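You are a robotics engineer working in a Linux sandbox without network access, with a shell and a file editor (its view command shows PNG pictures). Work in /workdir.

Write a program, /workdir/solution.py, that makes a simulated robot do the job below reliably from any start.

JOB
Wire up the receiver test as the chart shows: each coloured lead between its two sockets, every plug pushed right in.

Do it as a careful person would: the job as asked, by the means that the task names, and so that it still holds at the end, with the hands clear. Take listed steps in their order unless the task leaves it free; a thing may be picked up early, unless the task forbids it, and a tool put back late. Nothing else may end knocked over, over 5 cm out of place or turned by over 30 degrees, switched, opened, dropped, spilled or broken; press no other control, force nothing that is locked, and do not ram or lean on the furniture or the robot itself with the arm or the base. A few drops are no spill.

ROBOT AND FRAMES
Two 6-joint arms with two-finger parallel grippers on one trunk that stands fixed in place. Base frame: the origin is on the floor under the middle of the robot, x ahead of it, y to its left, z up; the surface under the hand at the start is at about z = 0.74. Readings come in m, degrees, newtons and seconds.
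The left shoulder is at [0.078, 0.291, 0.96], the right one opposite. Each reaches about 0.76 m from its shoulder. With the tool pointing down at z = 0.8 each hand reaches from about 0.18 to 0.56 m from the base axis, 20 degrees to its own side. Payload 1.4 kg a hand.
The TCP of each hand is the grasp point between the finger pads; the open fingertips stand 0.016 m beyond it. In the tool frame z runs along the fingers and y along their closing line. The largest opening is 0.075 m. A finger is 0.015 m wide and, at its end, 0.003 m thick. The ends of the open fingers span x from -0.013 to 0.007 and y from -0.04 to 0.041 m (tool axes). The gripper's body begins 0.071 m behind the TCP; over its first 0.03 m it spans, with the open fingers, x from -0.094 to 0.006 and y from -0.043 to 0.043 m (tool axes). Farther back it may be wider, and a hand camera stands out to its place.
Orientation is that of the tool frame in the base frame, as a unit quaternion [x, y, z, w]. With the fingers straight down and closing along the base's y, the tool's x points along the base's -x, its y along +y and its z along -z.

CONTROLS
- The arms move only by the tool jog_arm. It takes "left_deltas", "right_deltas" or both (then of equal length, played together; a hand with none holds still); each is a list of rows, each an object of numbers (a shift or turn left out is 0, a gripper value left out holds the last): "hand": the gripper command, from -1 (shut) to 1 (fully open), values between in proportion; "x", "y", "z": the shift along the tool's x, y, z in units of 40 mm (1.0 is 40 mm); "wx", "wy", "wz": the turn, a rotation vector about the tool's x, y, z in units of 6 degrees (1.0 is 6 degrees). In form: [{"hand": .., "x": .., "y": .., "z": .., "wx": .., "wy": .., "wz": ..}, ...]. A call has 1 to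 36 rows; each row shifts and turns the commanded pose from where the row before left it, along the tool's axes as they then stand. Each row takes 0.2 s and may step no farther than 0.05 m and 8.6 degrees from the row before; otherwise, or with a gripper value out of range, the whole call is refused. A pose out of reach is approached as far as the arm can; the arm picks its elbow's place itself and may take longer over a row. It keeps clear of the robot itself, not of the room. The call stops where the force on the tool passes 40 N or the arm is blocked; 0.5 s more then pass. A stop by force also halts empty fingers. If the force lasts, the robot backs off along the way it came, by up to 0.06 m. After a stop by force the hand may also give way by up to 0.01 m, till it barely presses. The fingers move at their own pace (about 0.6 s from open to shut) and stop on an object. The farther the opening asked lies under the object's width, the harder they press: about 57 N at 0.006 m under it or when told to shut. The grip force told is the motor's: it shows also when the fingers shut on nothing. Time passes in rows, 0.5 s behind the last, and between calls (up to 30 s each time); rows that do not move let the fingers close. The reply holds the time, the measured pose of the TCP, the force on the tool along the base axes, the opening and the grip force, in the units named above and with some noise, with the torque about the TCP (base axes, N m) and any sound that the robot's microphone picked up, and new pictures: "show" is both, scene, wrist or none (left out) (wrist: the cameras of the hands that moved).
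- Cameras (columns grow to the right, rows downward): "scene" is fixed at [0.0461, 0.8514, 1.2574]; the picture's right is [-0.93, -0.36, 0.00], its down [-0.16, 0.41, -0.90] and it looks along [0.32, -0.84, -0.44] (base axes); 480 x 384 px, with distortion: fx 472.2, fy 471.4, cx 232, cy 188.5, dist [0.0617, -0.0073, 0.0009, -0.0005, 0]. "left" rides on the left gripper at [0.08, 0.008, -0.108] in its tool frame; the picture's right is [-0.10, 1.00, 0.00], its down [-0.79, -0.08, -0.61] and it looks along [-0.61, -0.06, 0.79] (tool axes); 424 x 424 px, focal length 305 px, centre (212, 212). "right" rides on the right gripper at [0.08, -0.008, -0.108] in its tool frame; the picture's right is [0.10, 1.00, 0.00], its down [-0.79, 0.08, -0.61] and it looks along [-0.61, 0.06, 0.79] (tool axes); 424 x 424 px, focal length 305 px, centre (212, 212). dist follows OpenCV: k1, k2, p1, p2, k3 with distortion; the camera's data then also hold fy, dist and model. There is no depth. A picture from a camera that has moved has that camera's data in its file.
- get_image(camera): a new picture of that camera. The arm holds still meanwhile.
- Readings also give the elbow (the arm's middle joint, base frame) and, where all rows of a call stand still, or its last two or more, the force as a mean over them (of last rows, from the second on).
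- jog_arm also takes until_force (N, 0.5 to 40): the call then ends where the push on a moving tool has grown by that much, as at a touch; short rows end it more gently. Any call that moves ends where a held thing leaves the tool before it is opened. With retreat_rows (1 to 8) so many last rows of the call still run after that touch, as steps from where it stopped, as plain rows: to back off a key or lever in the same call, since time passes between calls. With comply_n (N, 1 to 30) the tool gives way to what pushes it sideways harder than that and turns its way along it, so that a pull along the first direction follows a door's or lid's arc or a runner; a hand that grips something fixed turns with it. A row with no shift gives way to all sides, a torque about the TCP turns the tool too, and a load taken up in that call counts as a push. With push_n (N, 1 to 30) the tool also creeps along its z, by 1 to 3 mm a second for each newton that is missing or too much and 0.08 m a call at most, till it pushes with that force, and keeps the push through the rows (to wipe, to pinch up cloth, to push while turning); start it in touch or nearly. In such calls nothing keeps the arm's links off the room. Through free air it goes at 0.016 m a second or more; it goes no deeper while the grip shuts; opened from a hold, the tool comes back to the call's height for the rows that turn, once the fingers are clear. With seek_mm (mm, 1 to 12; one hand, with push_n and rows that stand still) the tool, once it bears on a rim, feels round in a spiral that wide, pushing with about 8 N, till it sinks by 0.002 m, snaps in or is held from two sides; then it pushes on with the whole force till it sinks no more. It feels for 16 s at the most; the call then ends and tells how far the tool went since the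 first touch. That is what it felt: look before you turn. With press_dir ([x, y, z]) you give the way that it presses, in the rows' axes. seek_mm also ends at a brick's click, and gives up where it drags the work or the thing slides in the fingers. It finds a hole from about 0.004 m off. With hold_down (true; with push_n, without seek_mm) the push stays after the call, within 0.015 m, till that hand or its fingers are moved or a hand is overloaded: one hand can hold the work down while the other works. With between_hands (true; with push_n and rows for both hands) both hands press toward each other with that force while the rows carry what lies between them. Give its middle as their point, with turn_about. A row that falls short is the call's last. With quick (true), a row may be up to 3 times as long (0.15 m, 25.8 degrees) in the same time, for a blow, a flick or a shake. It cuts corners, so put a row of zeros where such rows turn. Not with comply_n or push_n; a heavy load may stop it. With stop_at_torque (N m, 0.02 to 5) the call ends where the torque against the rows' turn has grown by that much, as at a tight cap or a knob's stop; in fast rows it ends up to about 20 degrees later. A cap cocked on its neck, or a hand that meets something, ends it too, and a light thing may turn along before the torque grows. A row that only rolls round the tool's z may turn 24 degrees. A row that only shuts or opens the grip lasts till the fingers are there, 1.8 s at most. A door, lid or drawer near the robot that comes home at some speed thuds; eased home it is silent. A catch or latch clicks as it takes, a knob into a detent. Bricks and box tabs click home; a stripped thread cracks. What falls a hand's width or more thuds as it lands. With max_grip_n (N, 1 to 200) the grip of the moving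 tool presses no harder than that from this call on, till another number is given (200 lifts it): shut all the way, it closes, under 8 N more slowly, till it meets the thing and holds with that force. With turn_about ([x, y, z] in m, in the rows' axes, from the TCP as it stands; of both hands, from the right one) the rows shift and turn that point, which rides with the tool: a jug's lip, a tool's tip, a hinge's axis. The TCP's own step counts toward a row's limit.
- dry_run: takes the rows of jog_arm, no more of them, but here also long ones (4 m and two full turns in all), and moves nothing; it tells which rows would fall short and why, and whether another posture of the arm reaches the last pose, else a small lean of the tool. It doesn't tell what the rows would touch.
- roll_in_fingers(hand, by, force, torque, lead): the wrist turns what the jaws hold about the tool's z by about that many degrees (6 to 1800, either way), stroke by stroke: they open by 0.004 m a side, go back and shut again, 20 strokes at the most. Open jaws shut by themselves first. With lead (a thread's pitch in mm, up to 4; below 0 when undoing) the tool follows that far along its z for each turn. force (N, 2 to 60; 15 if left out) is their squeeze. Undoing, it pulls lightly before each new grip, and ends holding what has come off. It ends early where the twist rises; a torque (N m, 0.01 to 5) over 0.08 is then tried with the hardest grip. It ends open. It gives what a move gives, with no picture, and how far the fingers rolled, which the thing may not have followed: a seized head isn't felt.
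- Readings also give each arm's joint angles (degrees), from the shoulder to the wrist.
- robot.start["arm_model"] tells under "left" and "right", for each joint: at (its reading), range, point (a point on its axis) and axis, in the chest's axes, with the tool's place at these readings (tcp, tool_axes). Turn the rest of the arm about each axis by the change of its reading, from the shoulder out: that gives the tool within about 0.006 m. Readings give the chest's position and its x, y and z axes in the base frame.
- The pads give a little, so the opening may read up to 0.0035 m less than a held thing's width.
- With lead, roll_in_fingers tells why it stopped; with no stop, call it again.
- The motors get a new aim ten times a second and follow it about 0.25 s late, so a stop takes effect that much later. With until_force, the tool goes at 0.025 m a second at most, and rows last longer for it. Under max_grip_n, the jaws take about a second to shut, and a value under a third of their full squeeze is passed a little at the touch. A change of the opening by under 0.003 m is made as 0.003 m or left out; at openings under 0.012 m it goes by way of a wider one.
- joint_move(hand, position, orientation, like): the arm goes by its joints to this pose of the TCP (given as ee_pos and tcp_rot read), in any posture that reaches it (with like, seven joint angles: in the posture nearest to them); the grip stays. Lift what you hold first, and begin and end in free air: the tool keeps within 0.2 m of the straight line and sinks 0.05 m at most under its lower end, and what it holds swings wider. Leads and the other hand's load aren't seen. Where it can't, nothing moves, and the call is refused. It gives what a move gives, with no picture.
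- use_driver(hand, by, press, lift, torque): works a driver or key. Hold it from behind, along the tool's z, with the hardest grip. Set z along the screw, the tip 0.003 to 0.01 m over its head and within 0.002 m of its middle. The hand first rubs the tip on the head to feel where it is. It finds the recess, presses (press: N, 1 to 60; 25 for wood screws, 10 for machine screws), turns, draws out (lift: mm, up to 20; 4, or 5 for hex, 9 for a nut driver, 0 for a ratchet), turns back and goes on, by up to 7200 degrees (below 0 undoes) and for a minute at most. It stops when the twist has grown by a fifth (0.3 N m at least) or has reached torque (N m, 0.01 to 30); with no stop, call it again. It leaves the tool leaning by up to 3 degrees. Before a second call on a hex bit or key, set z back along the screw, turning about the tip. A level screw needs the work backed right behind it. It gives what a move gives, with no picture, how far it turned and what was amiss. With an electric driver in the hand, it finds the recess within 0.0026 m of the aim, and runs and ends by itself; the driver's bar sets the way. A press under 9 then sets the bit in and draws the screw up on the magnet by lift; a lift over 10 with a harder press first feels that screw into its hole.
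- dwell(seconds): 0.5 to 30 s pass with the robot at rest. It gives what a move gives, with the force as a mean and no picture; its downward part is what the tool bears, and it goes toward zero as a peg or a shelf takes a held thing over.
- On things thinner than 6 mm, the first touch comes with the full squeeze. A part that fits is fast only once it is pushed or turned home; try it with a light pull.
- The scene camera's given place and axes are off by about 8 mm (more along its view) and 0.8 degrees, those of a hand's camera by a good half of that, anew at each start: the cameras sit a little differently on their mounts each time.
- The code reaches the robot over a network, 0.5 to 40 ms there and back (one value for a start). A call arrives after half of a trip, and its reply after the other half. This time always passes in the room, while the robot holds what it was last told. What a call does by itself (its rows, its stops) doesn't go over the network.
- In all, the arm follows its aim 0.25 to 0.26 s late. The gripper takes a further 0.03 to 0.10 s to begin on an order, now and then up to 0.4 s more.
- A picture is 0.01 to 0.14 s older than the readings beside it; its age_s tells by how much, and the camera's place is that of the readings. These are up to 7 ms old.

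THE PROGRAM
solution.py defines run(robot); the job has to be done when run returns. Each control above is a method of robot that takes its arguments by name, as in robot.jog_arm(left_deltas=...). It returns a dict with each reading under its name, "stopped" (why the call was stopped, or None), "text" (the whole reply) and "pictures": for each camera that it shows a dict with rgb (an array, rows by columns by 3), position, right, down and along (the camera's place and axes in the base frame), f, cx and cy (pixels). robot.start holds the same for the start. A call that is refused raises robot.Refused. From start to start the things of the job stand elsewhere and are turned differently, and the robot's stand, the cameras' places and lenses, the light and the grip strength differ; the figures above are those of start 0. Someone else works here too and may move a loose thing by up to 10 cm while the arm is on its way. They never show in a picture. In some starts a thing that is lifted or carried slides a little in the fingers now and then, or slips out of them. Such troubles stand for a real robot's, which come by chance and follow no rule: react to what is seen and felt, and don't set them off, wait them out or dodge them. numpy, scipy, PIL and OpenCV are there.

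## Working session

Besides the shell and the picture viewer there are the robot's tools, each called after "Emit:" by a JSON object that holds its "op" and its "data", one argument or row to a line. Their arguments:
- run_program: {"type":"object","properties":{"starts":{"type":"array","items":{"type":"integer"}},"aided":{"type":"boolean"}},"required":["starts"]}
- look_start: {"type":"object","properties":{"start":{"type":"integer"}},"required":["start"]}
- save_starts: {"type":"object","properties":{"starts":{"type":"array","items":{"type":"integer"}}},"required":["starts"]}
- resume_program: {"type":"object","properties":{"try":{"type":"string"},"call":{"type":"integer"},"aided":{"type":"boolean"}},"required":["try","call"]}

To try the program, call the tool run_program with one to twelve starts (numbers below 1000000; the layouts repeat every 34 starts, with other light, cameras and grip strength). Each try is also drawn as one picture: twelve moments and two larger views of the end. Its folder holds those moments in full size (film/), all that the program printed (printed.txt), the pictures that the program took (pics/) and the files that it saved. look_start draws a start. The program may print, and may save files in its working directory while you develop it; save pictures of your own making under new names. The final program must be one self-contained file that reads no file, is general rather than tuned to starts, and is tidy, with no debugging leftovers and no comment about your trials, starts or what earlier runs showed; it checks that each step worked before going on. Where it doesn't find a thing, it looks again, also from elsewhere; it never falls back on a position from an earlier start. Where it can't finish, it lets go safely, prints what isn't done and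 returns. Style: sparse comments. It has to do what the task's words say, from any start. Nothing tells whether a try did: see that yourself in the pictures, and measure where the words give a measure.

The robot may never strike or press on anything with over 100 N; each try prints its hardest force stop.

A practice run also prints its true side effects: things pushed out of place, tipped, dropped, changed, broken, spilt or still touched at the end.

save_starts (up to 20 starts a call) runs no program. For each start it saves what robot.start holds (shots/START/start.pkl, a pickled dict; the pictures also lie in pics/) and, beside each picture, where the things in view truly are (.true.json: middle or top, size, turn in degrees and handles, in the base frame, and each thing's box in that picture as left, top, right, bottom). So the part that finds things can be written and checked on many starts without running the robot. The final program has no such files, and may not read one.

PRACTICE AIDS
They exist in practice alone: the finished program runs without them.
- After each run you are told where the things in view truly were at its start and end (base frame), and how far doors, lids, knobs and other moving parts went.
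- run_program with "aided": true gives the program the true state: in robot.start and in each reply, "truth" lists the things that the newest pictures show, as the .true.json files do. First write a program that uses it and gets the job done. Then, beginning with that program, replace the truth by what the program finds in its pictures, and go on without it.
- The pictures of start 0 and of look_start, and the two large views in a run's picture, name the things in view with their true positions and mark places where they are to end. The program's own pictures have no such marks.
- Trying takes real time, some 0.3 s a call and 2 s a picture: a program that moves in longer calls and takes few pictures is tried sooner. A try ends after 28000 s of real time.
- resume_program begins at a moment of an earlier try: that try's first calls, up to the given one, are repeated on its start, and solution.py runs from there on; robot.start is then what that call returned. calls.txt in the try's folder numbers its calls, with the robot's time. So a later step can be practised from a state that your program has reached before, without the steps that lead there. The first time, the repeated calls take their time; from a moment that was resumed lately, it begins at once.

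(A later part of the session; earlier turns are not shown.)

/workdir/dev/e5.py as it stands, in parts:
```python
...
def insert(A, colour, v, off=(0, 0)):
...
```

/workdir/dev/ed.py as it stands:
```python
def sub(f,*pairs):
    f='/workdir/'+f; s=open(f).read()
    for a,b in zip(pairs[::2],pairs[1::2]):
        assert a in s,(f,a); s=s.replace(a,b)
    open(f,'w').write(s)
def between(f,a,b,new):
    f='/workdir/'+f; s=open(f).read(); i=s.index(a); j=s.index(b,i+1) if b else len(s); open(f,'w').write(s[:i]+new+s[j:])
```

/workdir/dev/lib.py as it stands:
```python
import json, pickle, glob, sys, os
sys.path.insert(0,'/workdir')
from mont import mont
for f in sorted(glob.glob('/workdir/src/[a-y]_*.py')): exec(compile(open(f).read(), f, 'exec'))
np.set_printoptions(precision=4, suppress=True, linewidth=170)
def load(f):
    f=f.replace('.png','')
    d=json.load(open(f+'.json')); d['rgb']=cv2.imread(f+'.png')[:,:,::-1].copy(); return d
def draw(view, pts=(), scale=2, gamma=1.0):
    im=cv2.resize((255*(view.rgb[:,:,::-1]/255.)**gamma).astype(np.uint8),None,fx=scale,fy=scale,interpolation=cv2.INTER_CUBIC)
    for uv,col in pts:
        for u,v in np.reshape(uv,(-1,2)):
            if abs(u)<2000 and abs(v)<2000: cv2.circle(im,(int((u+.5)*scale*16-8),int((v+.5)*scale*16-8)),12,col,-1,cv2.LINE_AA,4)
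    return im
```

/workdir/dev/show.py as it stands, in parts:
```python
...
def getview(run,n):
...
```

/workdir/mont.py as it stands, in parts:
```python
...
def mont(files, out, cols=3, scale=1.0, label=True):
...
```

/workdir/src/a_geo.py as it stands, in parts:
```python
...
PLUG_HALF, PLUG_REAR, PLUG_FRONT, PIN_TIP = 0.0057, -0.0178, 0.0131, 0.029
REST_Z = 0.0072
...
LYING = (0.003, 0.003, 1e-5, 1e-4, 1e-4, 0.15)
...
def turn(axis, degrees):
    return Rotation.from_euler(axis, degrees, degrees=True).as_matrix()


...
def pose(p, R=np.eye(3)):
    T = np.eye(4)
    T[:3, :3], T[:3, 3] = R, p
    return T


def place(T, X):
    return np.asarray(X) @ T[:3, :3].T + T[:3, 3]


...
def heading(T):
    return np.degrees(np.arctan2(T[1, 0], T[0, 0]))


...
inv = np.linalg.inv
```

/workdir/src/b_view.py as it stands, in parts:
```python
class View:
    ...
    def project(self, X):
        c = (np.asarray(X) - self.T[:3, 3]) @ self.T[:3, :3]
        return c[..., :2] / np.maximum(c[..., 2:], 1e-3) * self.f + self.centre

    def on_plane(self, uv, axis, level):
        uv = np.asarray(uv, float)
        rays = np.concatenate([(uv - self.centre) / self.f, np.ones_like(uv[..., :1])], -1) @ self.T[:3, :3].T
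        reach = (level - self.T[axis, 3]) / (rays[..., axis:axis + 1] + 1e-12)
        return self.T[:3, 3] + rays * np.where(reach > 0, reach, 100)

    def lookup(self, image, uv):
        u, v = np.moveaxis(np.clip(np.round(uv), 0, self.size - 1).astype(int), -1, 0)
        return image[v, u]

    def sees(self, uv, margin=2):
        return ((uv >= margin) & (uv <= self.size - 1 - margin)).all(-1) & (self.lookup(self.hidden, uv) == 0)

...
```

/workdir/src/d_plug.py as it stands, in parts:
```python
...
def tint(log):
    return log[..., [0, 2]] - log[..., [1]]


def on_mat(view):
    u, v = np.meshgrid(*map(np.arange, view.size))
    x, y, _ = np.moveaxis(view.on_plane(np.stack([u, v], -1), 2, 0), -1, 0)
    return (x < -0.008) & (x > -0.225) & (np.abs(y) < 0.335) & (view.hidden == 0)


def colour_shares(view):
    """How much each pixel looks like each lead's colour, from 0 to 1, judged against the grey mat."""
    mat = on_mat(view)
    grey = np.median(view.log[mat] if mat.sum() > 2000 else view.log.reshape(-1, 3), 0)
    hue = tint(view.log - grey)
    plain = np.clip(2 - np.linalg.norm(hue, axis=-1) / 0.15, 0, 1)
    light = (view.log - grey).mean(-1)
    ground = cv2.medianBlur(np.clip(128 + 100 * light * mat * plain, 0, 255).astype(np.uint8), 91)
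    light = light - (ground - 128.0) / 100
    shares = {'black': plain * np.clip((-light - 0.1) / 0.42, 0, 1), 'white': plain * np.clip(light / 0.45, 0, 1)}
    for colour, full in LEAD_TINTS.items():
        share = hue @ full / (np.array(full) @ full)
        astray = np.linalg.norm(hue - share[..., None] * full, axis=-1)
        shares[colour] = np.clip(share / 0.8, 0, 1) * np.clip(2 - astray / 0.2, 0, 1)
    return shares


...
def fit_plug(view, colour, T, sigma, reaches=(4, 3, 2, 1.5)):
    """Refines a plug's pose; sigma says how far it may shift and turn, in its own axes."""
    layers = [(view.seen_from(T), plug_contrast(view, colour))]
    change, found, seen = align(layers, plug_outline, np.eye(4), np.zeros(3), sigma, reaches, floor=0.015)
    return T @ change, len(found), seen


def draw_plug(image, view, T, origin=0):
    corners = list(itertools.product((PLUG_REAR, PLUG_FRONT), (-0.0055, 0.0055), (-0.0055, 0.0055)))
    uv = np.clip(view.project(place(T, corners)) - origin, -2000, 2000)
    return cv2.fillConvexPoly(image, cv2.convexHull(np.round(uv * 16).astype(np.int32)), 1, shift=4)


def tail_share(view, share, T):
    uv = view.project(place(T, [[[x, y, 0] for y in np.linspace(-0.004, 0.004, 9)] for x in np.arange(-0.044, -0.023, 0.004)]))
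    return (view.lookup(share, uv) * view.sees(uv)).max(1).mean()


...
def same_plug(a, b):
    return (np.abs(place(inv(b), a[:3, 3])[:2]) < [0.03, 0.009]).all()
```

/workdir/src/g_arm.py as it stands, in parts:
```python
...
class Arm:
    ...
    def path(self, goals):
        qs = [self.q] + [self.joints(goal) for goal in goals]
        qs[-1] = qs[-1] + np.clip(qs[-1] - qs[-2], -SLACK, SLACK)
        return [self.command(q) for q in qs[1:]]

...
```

View /workdir/v/a.png

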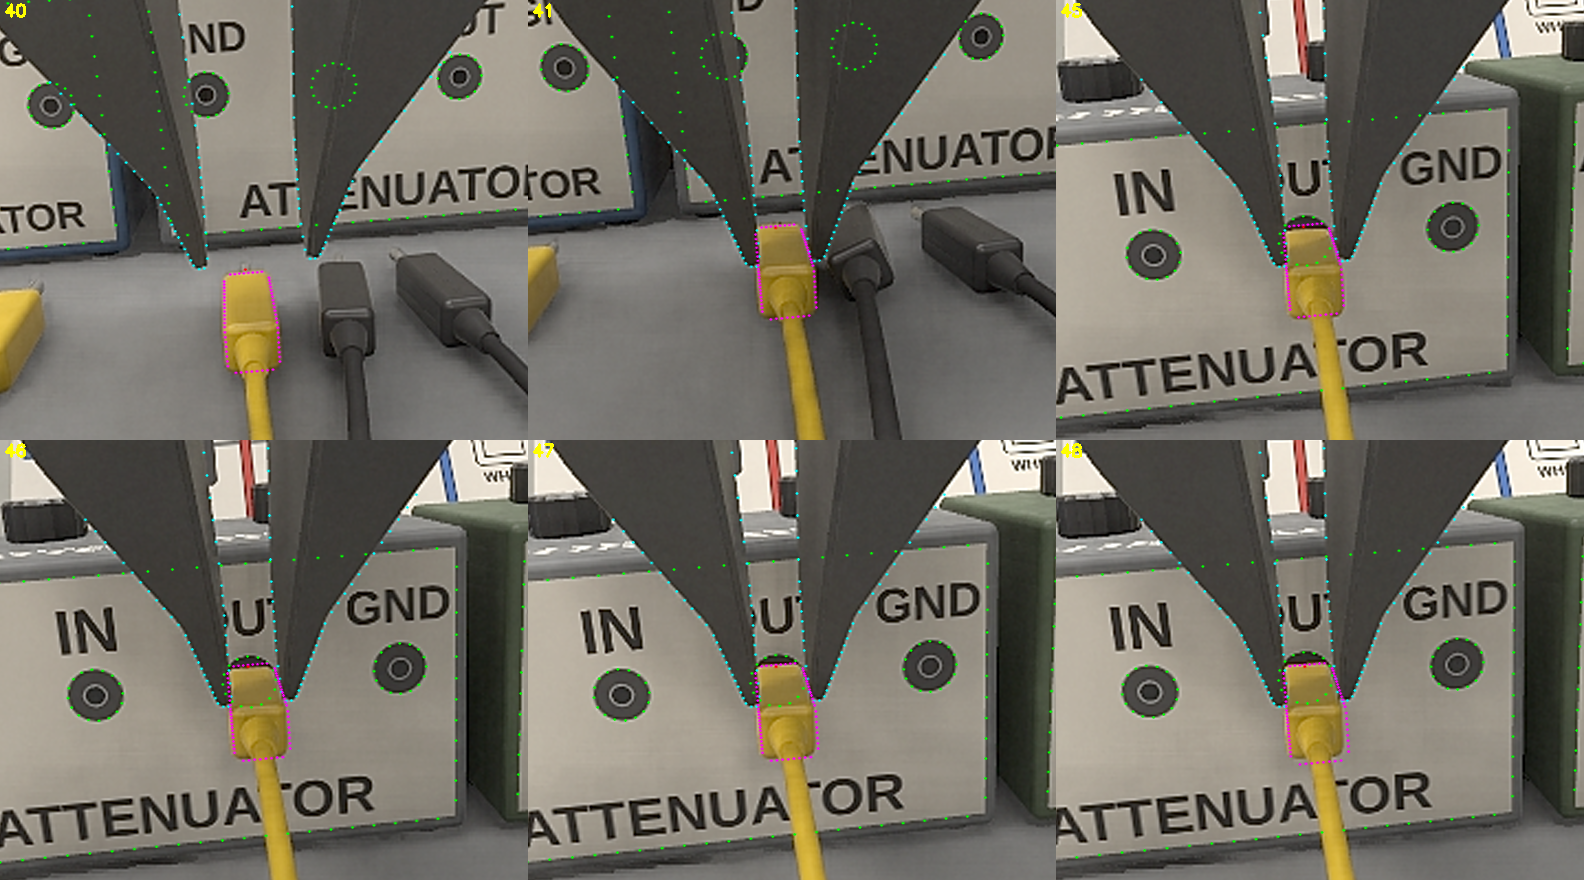

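```bash
cd /workdir; grep -e 'look' -e survey runs/019_start8/log.txt | grep -B2 survey | grep -v '^--' | sed 's/.*#/#/; s/.*survey.*/S/' | tr '\n' ' '; cat > dev/t21.py <<'E'
import sys; sys.path.insert(0,'/workdir/dev')
from show import *
run=glob.glob('/workdir/runs/'+sys.argv[1])[0]; ims=[]
for n in map(int,sys.argv[3:]):
    v=getview(run,n); sh=colour_shares(v); a=draw(v,[],1.25,1); b=cv2.resize(cv2.cvtColor(np.uint8(255*sh[sys.argv[2]]),8),None,fx=1.25,fy=1.25)
    ims.append(np.vstack([a[:330][::-1,::-1],b[:330][::-1,::-1]]))
cv2.imwrite('/workdir/v/a.png',np.hstack(ims))
E
python3 dev/t21.py 019_start8 black 15 32 38
```

```text
#3 #4 S #9 #10 S #15 #16 S #17 #18 S #19 #20 S #21 #22 S #27 #28 S #29 #30 S #31 #32 S #37 #38 S #61 #62 S #63 #64 S #65 #66 S #67 #68 S #89 #90 S #91 #92 S #93 #94 S #95 #96 S #101 #102 S #103 #104 S #105 #106 S #107 #108 S #117 #118 S #119 #120 S #121 #122 S #123 #124 S 
```

View /workdir/v/a.png

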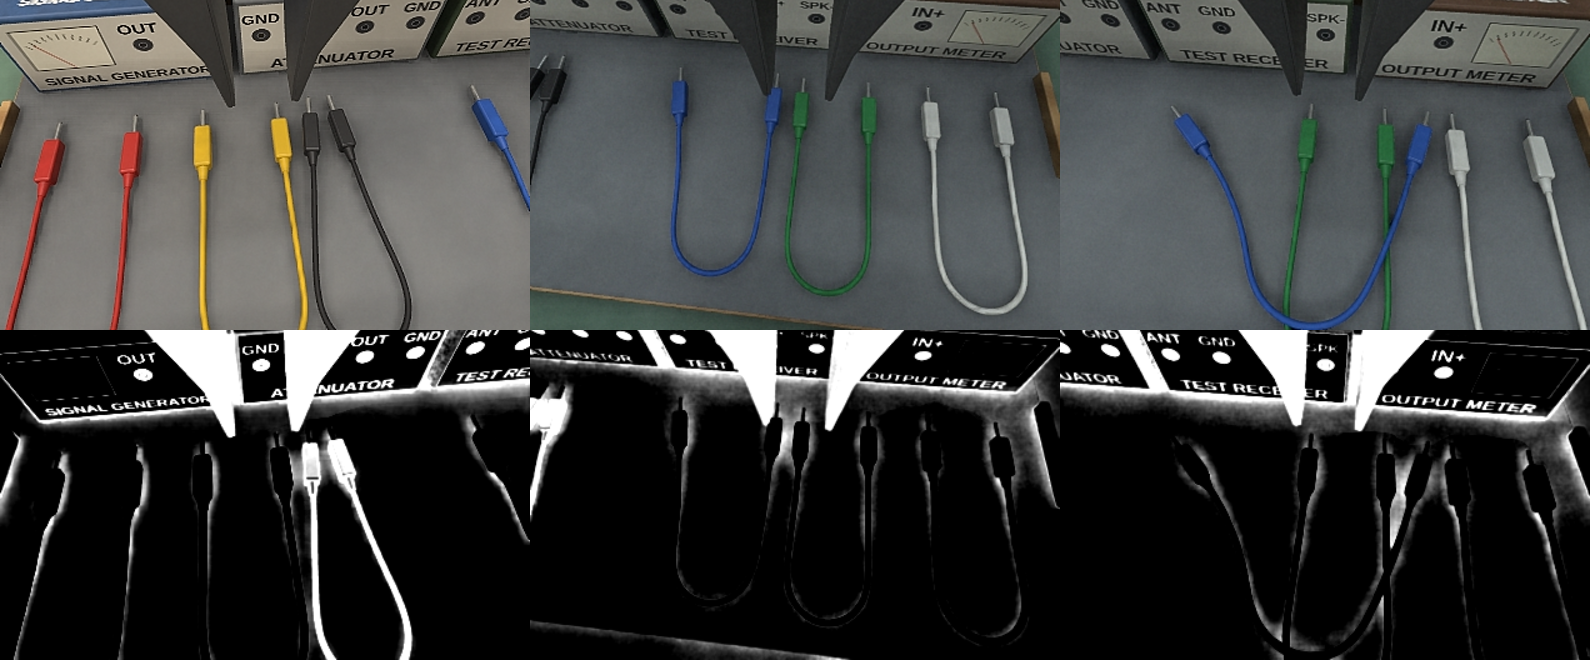

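```bash
cd /workdir; cat dev/t12.py; python3 - <<'E'
import sys; sys.path.insert(0,'dev')
from ed import *
between('src/d_plug.py','def lying_plugs(','def same_plug(','''def match_plug(view, own, filled, middle):
    """The lying plug near a spot whose silhouette is best filled and has least of its own colour around it."""
    scale = view.f / ((middle - view.T[:3, 3]) @ view.T[:3, 2])
    half, reach, rim = int(0.028 * scale), int(0.011 * scale), int(0.003 * scale)
    at = np.round(view.project(middle))
    inner, outer = (cv2.getRectSubPix(np.pad(image, 1), (2 * (half + reach) + 1,) * 2, at + 1) for image in (filled, own))
    tries = []
    for yaw in range(-90, 90, 10):
        mask = draw_plug(np.zeros((2 * half + 1,) * 2, np.float32), view, pose(middle, turn('z', yaw)), at - half)
        ring = cv2.dilate(mask, np.ones((2 * rim + 1,) * 2)) - mask
        match = (cv2.matchTemplate(inner, mask / mask.sum(), cv2.TM_CCORR)
                 - cv2.matchTemplate(outer, ring / ring.sum(), cv2.TM_CCORR))
        _, score, _, shift = cv2.minMaxLoc(match)
        tries.append((score, pose(view.on_plane(view.project(middle) + shift - reach, 2, REST_Z), turn('z', yaw))))
    score, T = max(tries, key=lambda t: t[0])
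    return score, max((T, T @ pose([PLUG_REAR + PLUG_FRONT, 0, 0], turn('z', 180))), key=lambda T: tail_share(view, own, T))


def lying_plugs(view, shares, colour):
    """The plugs of a colour that lie on the mat, each with a measure of how sure it is."""
    own = (shares[colour] * (view.hidden == 0)).astype(np.float32)
    other = 0.6 * np.max([share for name, share in shares.items() if name != colour], 0).astype(np.float32)
    spots = np.stack(np.meshgrid(np.arange(-0.3, -0.008, 0.002), np.arange(-0.42, 0.42, 0.002), REST_Z), -1)[:, :, 0]
    uv = view.project(spots)
    cover = cv2.blur(view.lookup(own, uv) * view.sees(uv), (5, 5))
    cover[cv2.blur(cover, (19, 19)) > 0.7] = 0
    plugs = []
    for _ in range(24):
        _, most, _, at = cv2.minMaxLoc(cover)
        if most < 0.6:
            break
        cv2.circle(cover, at, 7, 0, -1)
        score, T = match_plug(view, own, np.maximum(own, other), spots[at[::-1]])
        if score > 0.4:
            T, found, seen = fit_plug(view, colour, T, LYING)
            whole = view.sees(view.project(place(T, [[-0.034, 0, 0], [0.018, 0, 0]]))).all()
            if whole and seen > 30 and T[0, 3] < -0.006:
                inside = own[draw_plug(np.zeros_like(view.hidden), view, T) > 0].mean()
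                plugs.append(((score, found / seen, tail_share(view, own, T), inside), T))
    return plugs


''')
E
cat > dev/t22.py <<'E'
import sys,time,re; sys.path.insert(0,'/workdir/dev')
from show import *
def survey_views(run):
    L=open(run+'/log.txt').read().split('\n'); ns=[]; looks=[]
    for l in L:
        if ' look ' in l: looks.append(int(l.split('#')[1]))
        if ' survey' in l: ns+=looks[-2:]
    return ns
rows=[]
for r in sys.argv[1:]:
  for run in glob.glob('/workdir/runs/'+r):
    B=pickle.load(open(sorted(glob.glob(run+'/state*.pkl'))[0],'rb'))['B']
    for n in survey_views(run):
        v=getview(run,n); sh=colour_shares(v); t0=time.time()
        for c in ('black','blue','green','yellow','red','white'):
            tr=[place(inv(B),t['centre']) for t in v.truth if t['name'].startswith(c+' banana')] if c!='white' else [np.array([-.063,y,.007]) for y in (-.246,-.304)]
            P=sorted(lying_plugs(v,sh,c),key=lambda p:-np.sum(p[0])); P=[p for k,p in enumerate(P) if not any(same_plug(p[1],q[1]) for q in P[:k])]
            for f,T in P:
                d=min([np.linalg.norm(p[:2]-T[:2,3]) for p in tr]+[1]); rows.append((run[-10:],n,c,d,np.array(f),T))
            for p in tr:
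                if p[2]<.012 and v.sees(v.project(p+[[.02,0,0],[-.035,0,0]]),8).all() and min([np.linalg.norm(p[:2]-T[:2,3]) for f,T in P]+[1])>.005: print('MISS',run[-10:],n,c,np.round(p*1000))
        dt=time.time()-t0
print(dt,'s per view')
for c in ('black','blue','green','yellow','red','white'):
    F=np.array([r[4] for r in rows if r[2]==c and r[3]<.005]).reshape(-1,rows[0][4].size); print(c,len(F),'true min/5%/med',np.round(F.min(0),2),np.round(np.percentile(F,5,0),2),np.round(np.median(F,0),2),'sum min',F.sum(1).min().round(2))
for r in sorted([r for r in rows if r[3]>=.005],key=lambda r:-r[4].sum())[:25]: print('FALSE',*r[:3],round(r[3]*1000),np.round(r[4],2),np.round(r[5][:2,3]*1000),round(heading(r[5])))
E
python3 dev/t22.py 019_start8
```

```text
exec(open('lib.py').read())
import time
res=pickle.load(open('t10.pkl','rb'))
V0 = dict(red=(.304, .246), yellow=(.194, .136), black=(.084, .026), blue=(-.026, -.084), green=(-.136, -.194), white=(-.246, -.304))
E={}; ims=[]
for R in res:
    for a in R['rec']:
        if a['frac']<.88: continue
        v=a['view']; t0=time.time(); S=colour_shares(v); pts=[]
        for c,ys in V0.items():
            P=lying_plugs(v,S,c)
            for s,T in enumerate(P):
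                y=min(ys,key=lambda y:abs(y-T[1,3])); e=np.r_[(T[:2,3]-[-.062,y])*1000,heading(T),s]
                if np.abs(e[:2]).max()>4 or abs(e[2])>8: print('BAD',R['f'][8:20],R['side'],a['tag'],c,e)
                else: E.setdefault((a['tag'],c),[]).append(e)
                pts.append((v.project(plug_outline(v,T)[0]),(255,0,255)))
            for y in ys:
                if v.sees(v.project([[-.095,y,0],[-.045,y,.012],[-.062,y+.01,.012],[-.062,y-.01,.012]])).all() and not any(abs(T[1,3]-y)<.004 for T in P): print('MISS',R['f'][8:20],R['side'],a['tag'],c,y)
        t=time.time()-t0
        if len(ims)<4 and a['tag'] in('survey','pre1'): ims.append(draw(v,pts,2)[:400])
print(t)
for k in sorted(E):
  if k[0] in('pre1','survey'): e=np.array(E[k]); print(k,len(e),e.mean(0).round(2),e.std(0).round(2),e[:,3].min().round(2))
mont(ims,'../v/a.png',2)
MISS 019_start8 19 black [-60. 113.   7.]
MISS 019_start8 29 black [-60. 113.   7.]
MISS 019_start8 31 black [-60. 113.   7.]
MISS 019_start8 89 black [-60.  90.   7.]
MISS 019_start8 93 black [-60.  90.   7.]
MISS 019_start8 105 black [-60.  90.   7.]
MISS 019_start8 121 black [-60.  90.   7.]
MISS 019_start8 123 black [-60.  90.   7.]
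0.6580443382263184 s per view
black 38 true min/5%/med [0.41 0.37 0.38 0.66] [0.43 0.7  0.92 0.74] [0.59 0.9  1.   0.92] sum min 2.07
blue 65 true min/5%/med [0.62 0.58 0.83 0.8 ] [0.66 0.7  1.   0.88] [0.74 0.88 1.   0.91] sum min 3.27
green 49 true min/5%/med [0.66 0.54 0.03 0.79] [0.67 0.73 0.98 0.88] [0.75 0.9  1.   0.92] sum min 2.06
yellow 21 true min/5%/med [0.66 0.55 0.95 0.87] [0.69 0.57 0.98 0.88] [0.75 0.72 1.   0.89] sum min 3.11
red 51 true min/5%/med [0.71 0.7  1.   0.88] [0.72 0.74 1.   0.89] [0.76 0.88 1.   0.9 ] sum min 3.39
white 52 true min/5%/med [0.63 0.58 1.   0.67] [0.63 0.62 1.   0.68] [0.73 0.87 1.   0.8 ] sum min 3.07
FALSE 019_start8 21 white 552 [0.55 0.62 1.   0.68] [-207.  287.] -89
FALSE 019_start8 67 white 552 [0.54 0.62 1.   0.67] [-207.  287.] -89
FALSE 019_start8 123 white 553 [0.57 0.58 1.   0.67] [-207.  288.] -89
FALSE 019_start8 19 black 8 [0.47 0.47 1.   0.84] [-68.  89.] 6
FALSE 019_start8 21 yellow 5 [0.62 0.45 0.95 0.76] [-68. 194.] 7
FALSE 019_start8 123 white 590 [0.49 0.6  1.   0.65] [-207.  326.] 90
FALSE 019_start8 21 white 590 [0.49 0.58 1.   0.66] [-207.  326.] 90
FALSE 019_start8 105 black 51 [0.48 0.7  1.   0.55] [-110.  116.] -10
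FALSE 019_start8 67 white 589 [0.49 0.55 1.   0.65] [-207.  325.] 90
FALSE 019_start8 101 yellow 12 [0.44 0.38 1.   0.86] [-19.  51.] 132
FALSE 019_start8 66 black 6 [0.58 0.62 0.76 0.72] [-60.  84.] 12
FALSE 019_start8 107 black 51 [0.43 0.6  1.   0.62] [-110.  116.] -8
FALSE 019_start8 68 black 6 [0.58 0.65 0.74 0.69] [-60.  84.] 14
FALSE 019_start8 89 yellow 11 [0.44 0.4  1.   0.82] [-18.  52.] 132
FALSE 019_start8 117 yellow 11 [0.44 0.37 1.   0.83] [-21.  53.] 131
FALSE 019_start8 123 yellow 12 [0.43 0.4  0.93 0.86] [-28.  55.] 131
FALSE 019_start8 121 yellow 9 [0.44 0.37 0.95 0.84] [-26.  57.] 132
FALSE 019_start8 121 black 52 [0.41 0.62 1.   0.54] [-111.  117.] -8
FALSE 019_start8 93 black 50 [0.43 0.58 1.   0.54] [-109.  116.] -8
FALSE 019_start8 122 yellow 45 [0.43 0.22 1.   0.91] [-11. 108.] 15
FALSE 019_start8 95 black 53 [0.41 0.57 1.   0.55] [-112.  117.] -9
FALSE 019_start8 118 black 159 [0.46 0.42 0.88 0.76] [-10. -61.] 90
FALSE 019_start8 67 yellow 17 [0.45 0.32 1.   0.75] [-12.  48.] -7
FALSE 019_start8 68 black 294 [0.6  0.67 0.67 0.54] [ -75. -204.] -9
FALSE 019_start8 93 yellow 37 [0.56 0.37 1.   0.51] [-66.  89.] -20
```

```bash
cd /workdir/dev; cat > t23.py <<'E'
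import sys; sys.path.insert(0,'/workdir/dev')
from show import *
def light(view):
    mat = on_mat(view); grey=np.median(view.log[mat],0); hue=tint(view.log-grey); plain=np.clip(2-np.linalg.norm(hue,axis=-1)/.15,0,1)
    l=(view.log-grey).mean(-1); g=cv2.medianBlur(np.clip(128+100*l*mat*plain,0,255).astype(np.uint8),91); return l-(g-128.)/100, np.exp(grey.mean())
def stats(tag,v,Ts):
    l,g=light(v); m=np.zeros_like(v.hidden)
    for T in Ts: draw_plug(m,v,T)
    ring=cv2.dilate(m,np.ones((11,11)))-cv2.dilate(m,np.ones((5,5))); m=cv2.erode(m,np.ones((3,3)))
    if m.sum(): print(tag,round(g),np.round(np.percentile(l[m>0],[10,50,90]),2),np.round(np.percentile(l[(ring>0)&(v.hidden==0)],[10,25,50]),2)); ims.append(cv2.resize(cv2.getRectSubPix(v.rgb,(70,70),tuple(v.project(Ts[0][:3,3])-[0,0]))[::-1,::-1,::-1],None,fx=3,fy=3))
ims=[]
for R in pickle.load(open('t10.pkl','rb')):
    for a in R['rec']:
        if a['tag']=='survey' and R['side']=='left' and a['frac']>.88: stats(R['f'][8:20],a['view'],[pose([-.063,.084,REST_Z])])
for n in (15,19,29,89,93):
    v=getview('/workdir/runs/019_start8',n); stats(n,v,[pose([-.060,.09,REST_Z],turn('z',8)),pose([-.060,.113,REST_Z],turn('z',-7))])
mont(ims,'../v/a.png',6)
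E
python3 t23.py
```

```text
016_start1/d 97 [-0.88 -0.6  -0.51] [-0.25 -0.16 -0.09]
016_start12/ 125 [-0.91 -0.61 -0.5 ] [-0.29 -0.18 -0.09]
016_start14/ 129 [-0.9  -0.59 -0.49] [-0.24 -0.15 -0.09]
016_start18/ 167 [-0.84 -0.57 -0.47] [-0.28 -0.17 -0.09]
016_start21/ 116 [-0.99 -0.55 -0.44] [-0.26 -0.15 -0.08]
016_start25/ 111 [-0.87 -0.58 -0.5 ] [-0.3  -0.16 -0.09]
016_start3/d 102 [-0.92 -0.59 -0.51] [-0.28 -0.16 -0.09]
016_start30/ 103 [-0.81 -0.59 -0.46] [-0.25 -0.15 -0.08]
016_start33/ 139 [-0.84 -0.61 -0.52] [-0.27 -0.17 -0.11]
016_start5/d 94 [-0.84 -0.58 -0.47] [-0.3  -0.16 -0.09]
016_start7/d 111 [-0.9  -0.53 -0.42] [-0.27 -0.17 -0.1 ]
016_start9/d 133 [-0.89 -0.52 -0.43] [-0.29 -0.18 -0.08]
15 129 [-0.84 -0.55 -0.46] [-0.34 -0.27 -0.15]
19 134 [-0.8  -0.55 -0.44] [-0.42 -0.3  -0.2 ]
29 118 [-1.19 -0.62 -0.49] [-0.51 -0.38 -0.15]
89 132 [-0.88 -0.6  -0.16] [-0.33 -0.26 -0.19]
93 128 [-0.84 -0.62 -0.19] [-0.47 -0.37 -0.29]
```

View /workdir/v/a.png

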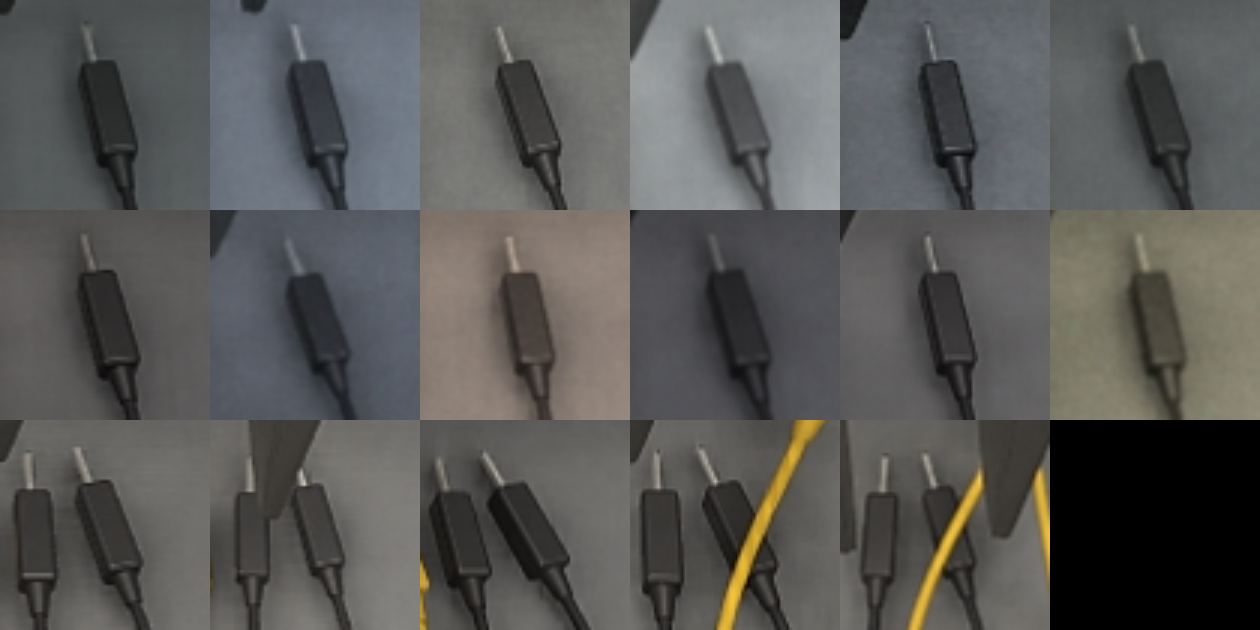

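```bash
cd /workdir; python3 - <<'E'
import sys; sys.path.insert(0,'dev')
from ed import *
sub('src/d_plug.py',"np.clip((-light - 0.1) / 0.42, 0, 1)","np.clip((-light - 0.22) / 0.28, 0, 1)","if score > 0.4:","if score > 0.3:",
"tail_share(view, own, T), inside), T))","tail_share(view, own, T), inside, pin_share(view, T)), T))",
"def match_plug(",'''def pin_share(view, T):
    """How clearly a bright pin stands out in front of the plug."""
    uv = view.project(place(T, [[[x, y, 0] for x in np.linspace(0.018, 0.026, 5)] for y in (-0.004, -0.001, 0, 0.001, 0.004)]))
    across = view.lookup(view.log, uv).mean((1, 2))
    return np.clip((across[1:4].max() - max(across[0], across[4])) / 0.15, 0, 1) if view.sees(uv).all() else 0.5


def match_plug(''')
E
python3 dev/t22.py 019_start8 018_start8 017_start8
```

```text
MISS 019_start8 19 black [-60. 113.   7.]
MISS 019_start8 65 black [-60.  90.   7.]
MISS 019_start8 93 black [-60.  90.   7.]
MISS 019_start8 105 black [-60.  90.   7.]
MISS 019_start8 123 black [-60.  90.   7.]
MISS 018_start8 27 red [-63. 304.   7.]
MISS 018_start8 27 red [-63. 246.   7.]
MISS 018_start8 33 red [-63. 304.   7.]
MISS 018_start8 33 red [-63. 246.   7.]
MISS 018_start8 71 red [-63. 304.   7.]
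MISS 018_start8 71 red [-63. 246.   7.]
0.6256413459777832 s per view
black 78 true min/5%/med [0.37 0.67 0.23 0.64 0.5 ] [0.49 0.78 0.97 0.73 0.5 ] [0.71 0.9  1.   0.91 1.  ] sum min 2.96
blue 100 true min/5%/med [0.62 0.58 0.83 0.8  0.5 ] [0.66 0.72 1.   0.88 0.82] [0.75 0.88 1.   0.9  1.  ] sum min 3.81
green 82 true min/5%/med [0.66 0.7  0.93 0.87 0.5 ] [0.69 0.82 1.   0.89 1.  ] [0.75 0.9  1.   0.92 1.  ] sum min 4.02
yellow 55 true min/5%/med [0.66 0.52 0.95 0.85 0.5 ] [0.71 0.55 0.99 0.87 0.85] [0.75 0.68 1.   0.91 1.  ] sum min 3.76
red 79 true min/5%/med [0.7  0.7  1.   0.88 0.5 ] [0.72 0.75 1.   0.89 1.  ] [0.77 0.88 1.   0.9  1.  ] sum min 3.94
white 86 true min/5%/med [0.62 0.58 1.   0.67 0.5 ] [0.63 0.62 1.   0.69 1.  ] [0.73 0.87 1.   0.8  1.  ] sum min 3.56
FALSE 018_start8 33 red 6 [0.77 0.83 1.   0.92 1.  ] [-68. 250.] 0
FALSE 018_start8 27 red 6 [0.77 0.83 1.   0.91 1.  ] [-68. 250.] 0
FALSE 018_start8 71 red 7 [0.77 0.82 1.   0.91 1.  ] [-69. 250.] 0
FALSE 018_start8 33 red 8 [0.8  0.73 1.   0.92 1.  ] [-68. 310.] 1
FALSE 018_start8 71 red 8 [0.78 0.73 1.   0.93 1.  ] [-69. 310.] 1
FALSE 018_start8 27 red 8 [0.79 0.73 1.   0.93 1.  ] [-68. 310.] 1
FALSE 019_start8 122 yellow 45 [0.43 0.22 1.   0.91 0.98] [-11. 108.] 15
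FALSE 018_start8 24 black 5 [0.77 0.88 0.33 0.9  0.5 ] [-66.  30.] 164
FALSE 018_start8 16 black 5 [0.76 0.85 0.35 0.89 0.5 ] [-66.  30.] 165
FALSE 019_start8 19 black 8 [0.55 0.47 1.   0.82 0.5 ] [-68.  89.] 6
FALSE 018_start8 20 black 5 [0.79 0.87 0.26 0.9  0.5 ] [-66.  30.] 164
FALSE 019_start8 21 yellow 5 [0.62 0.45 0.95 0.76 0.5 ] [-68. 194.] 7
FALSE 019_start8 106 yellow 33 [0.53 0.24 1.   0.49 1.  ] [-62.  89.] 22
FALSE 019_start8 68 yellow 52 [0.55 0.24 1.   0.45 1.  ] [-59.  95.] 20
FALSE 019_start8 123 white 590 [0.49 0.6  1.   0.65 0.5 ] [-207.  326.] 90
FALSE 019_start8 21 white 590 [0.49 0.58 1.   0.66 0.5 ] [-207.  326.] 90
FALSE 019_start8 65 black 9 [0.5  0.45 1.   0.77 0.5 ] [-68.  88.] 9
FALSE 019_start8 67 white 589 [0.49 0.55 1.   0.65 0.5 ] [-207.  325.] 90
FALSE 019_start8 108 yellow 31 [0.55 0.13 1.   0.46 1.  ] [-60.  88.] 23
FALSE 019_start8 122 yellow 33 [0.55 0.22 1.   0.49 0.85] [-62.  89.] 23
FALSE 019_start8 67 yellow 17 [0.43 0.32 1.   0.75 0.5 ] [-12.  48.] -7
FALSE 019_start8 66 yellow 40 [0.35 0.18 1.   0.4  1.  ] [-36.  99.] 12
FALSE 019_start8 105 yellow 34 [0.61 0.32 0.99 0.5  0.5 ] [-63.  88.] -20
FALSE 019_start8 93 yellow 31 [0.61 0.32 0.97 0.51 0.5 ] [-60.  86.] -20
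FALSE 019_start8 95 black 202 [0.53 0.27 1.   0.61 0.5 ] [-251.   27.] -98
```

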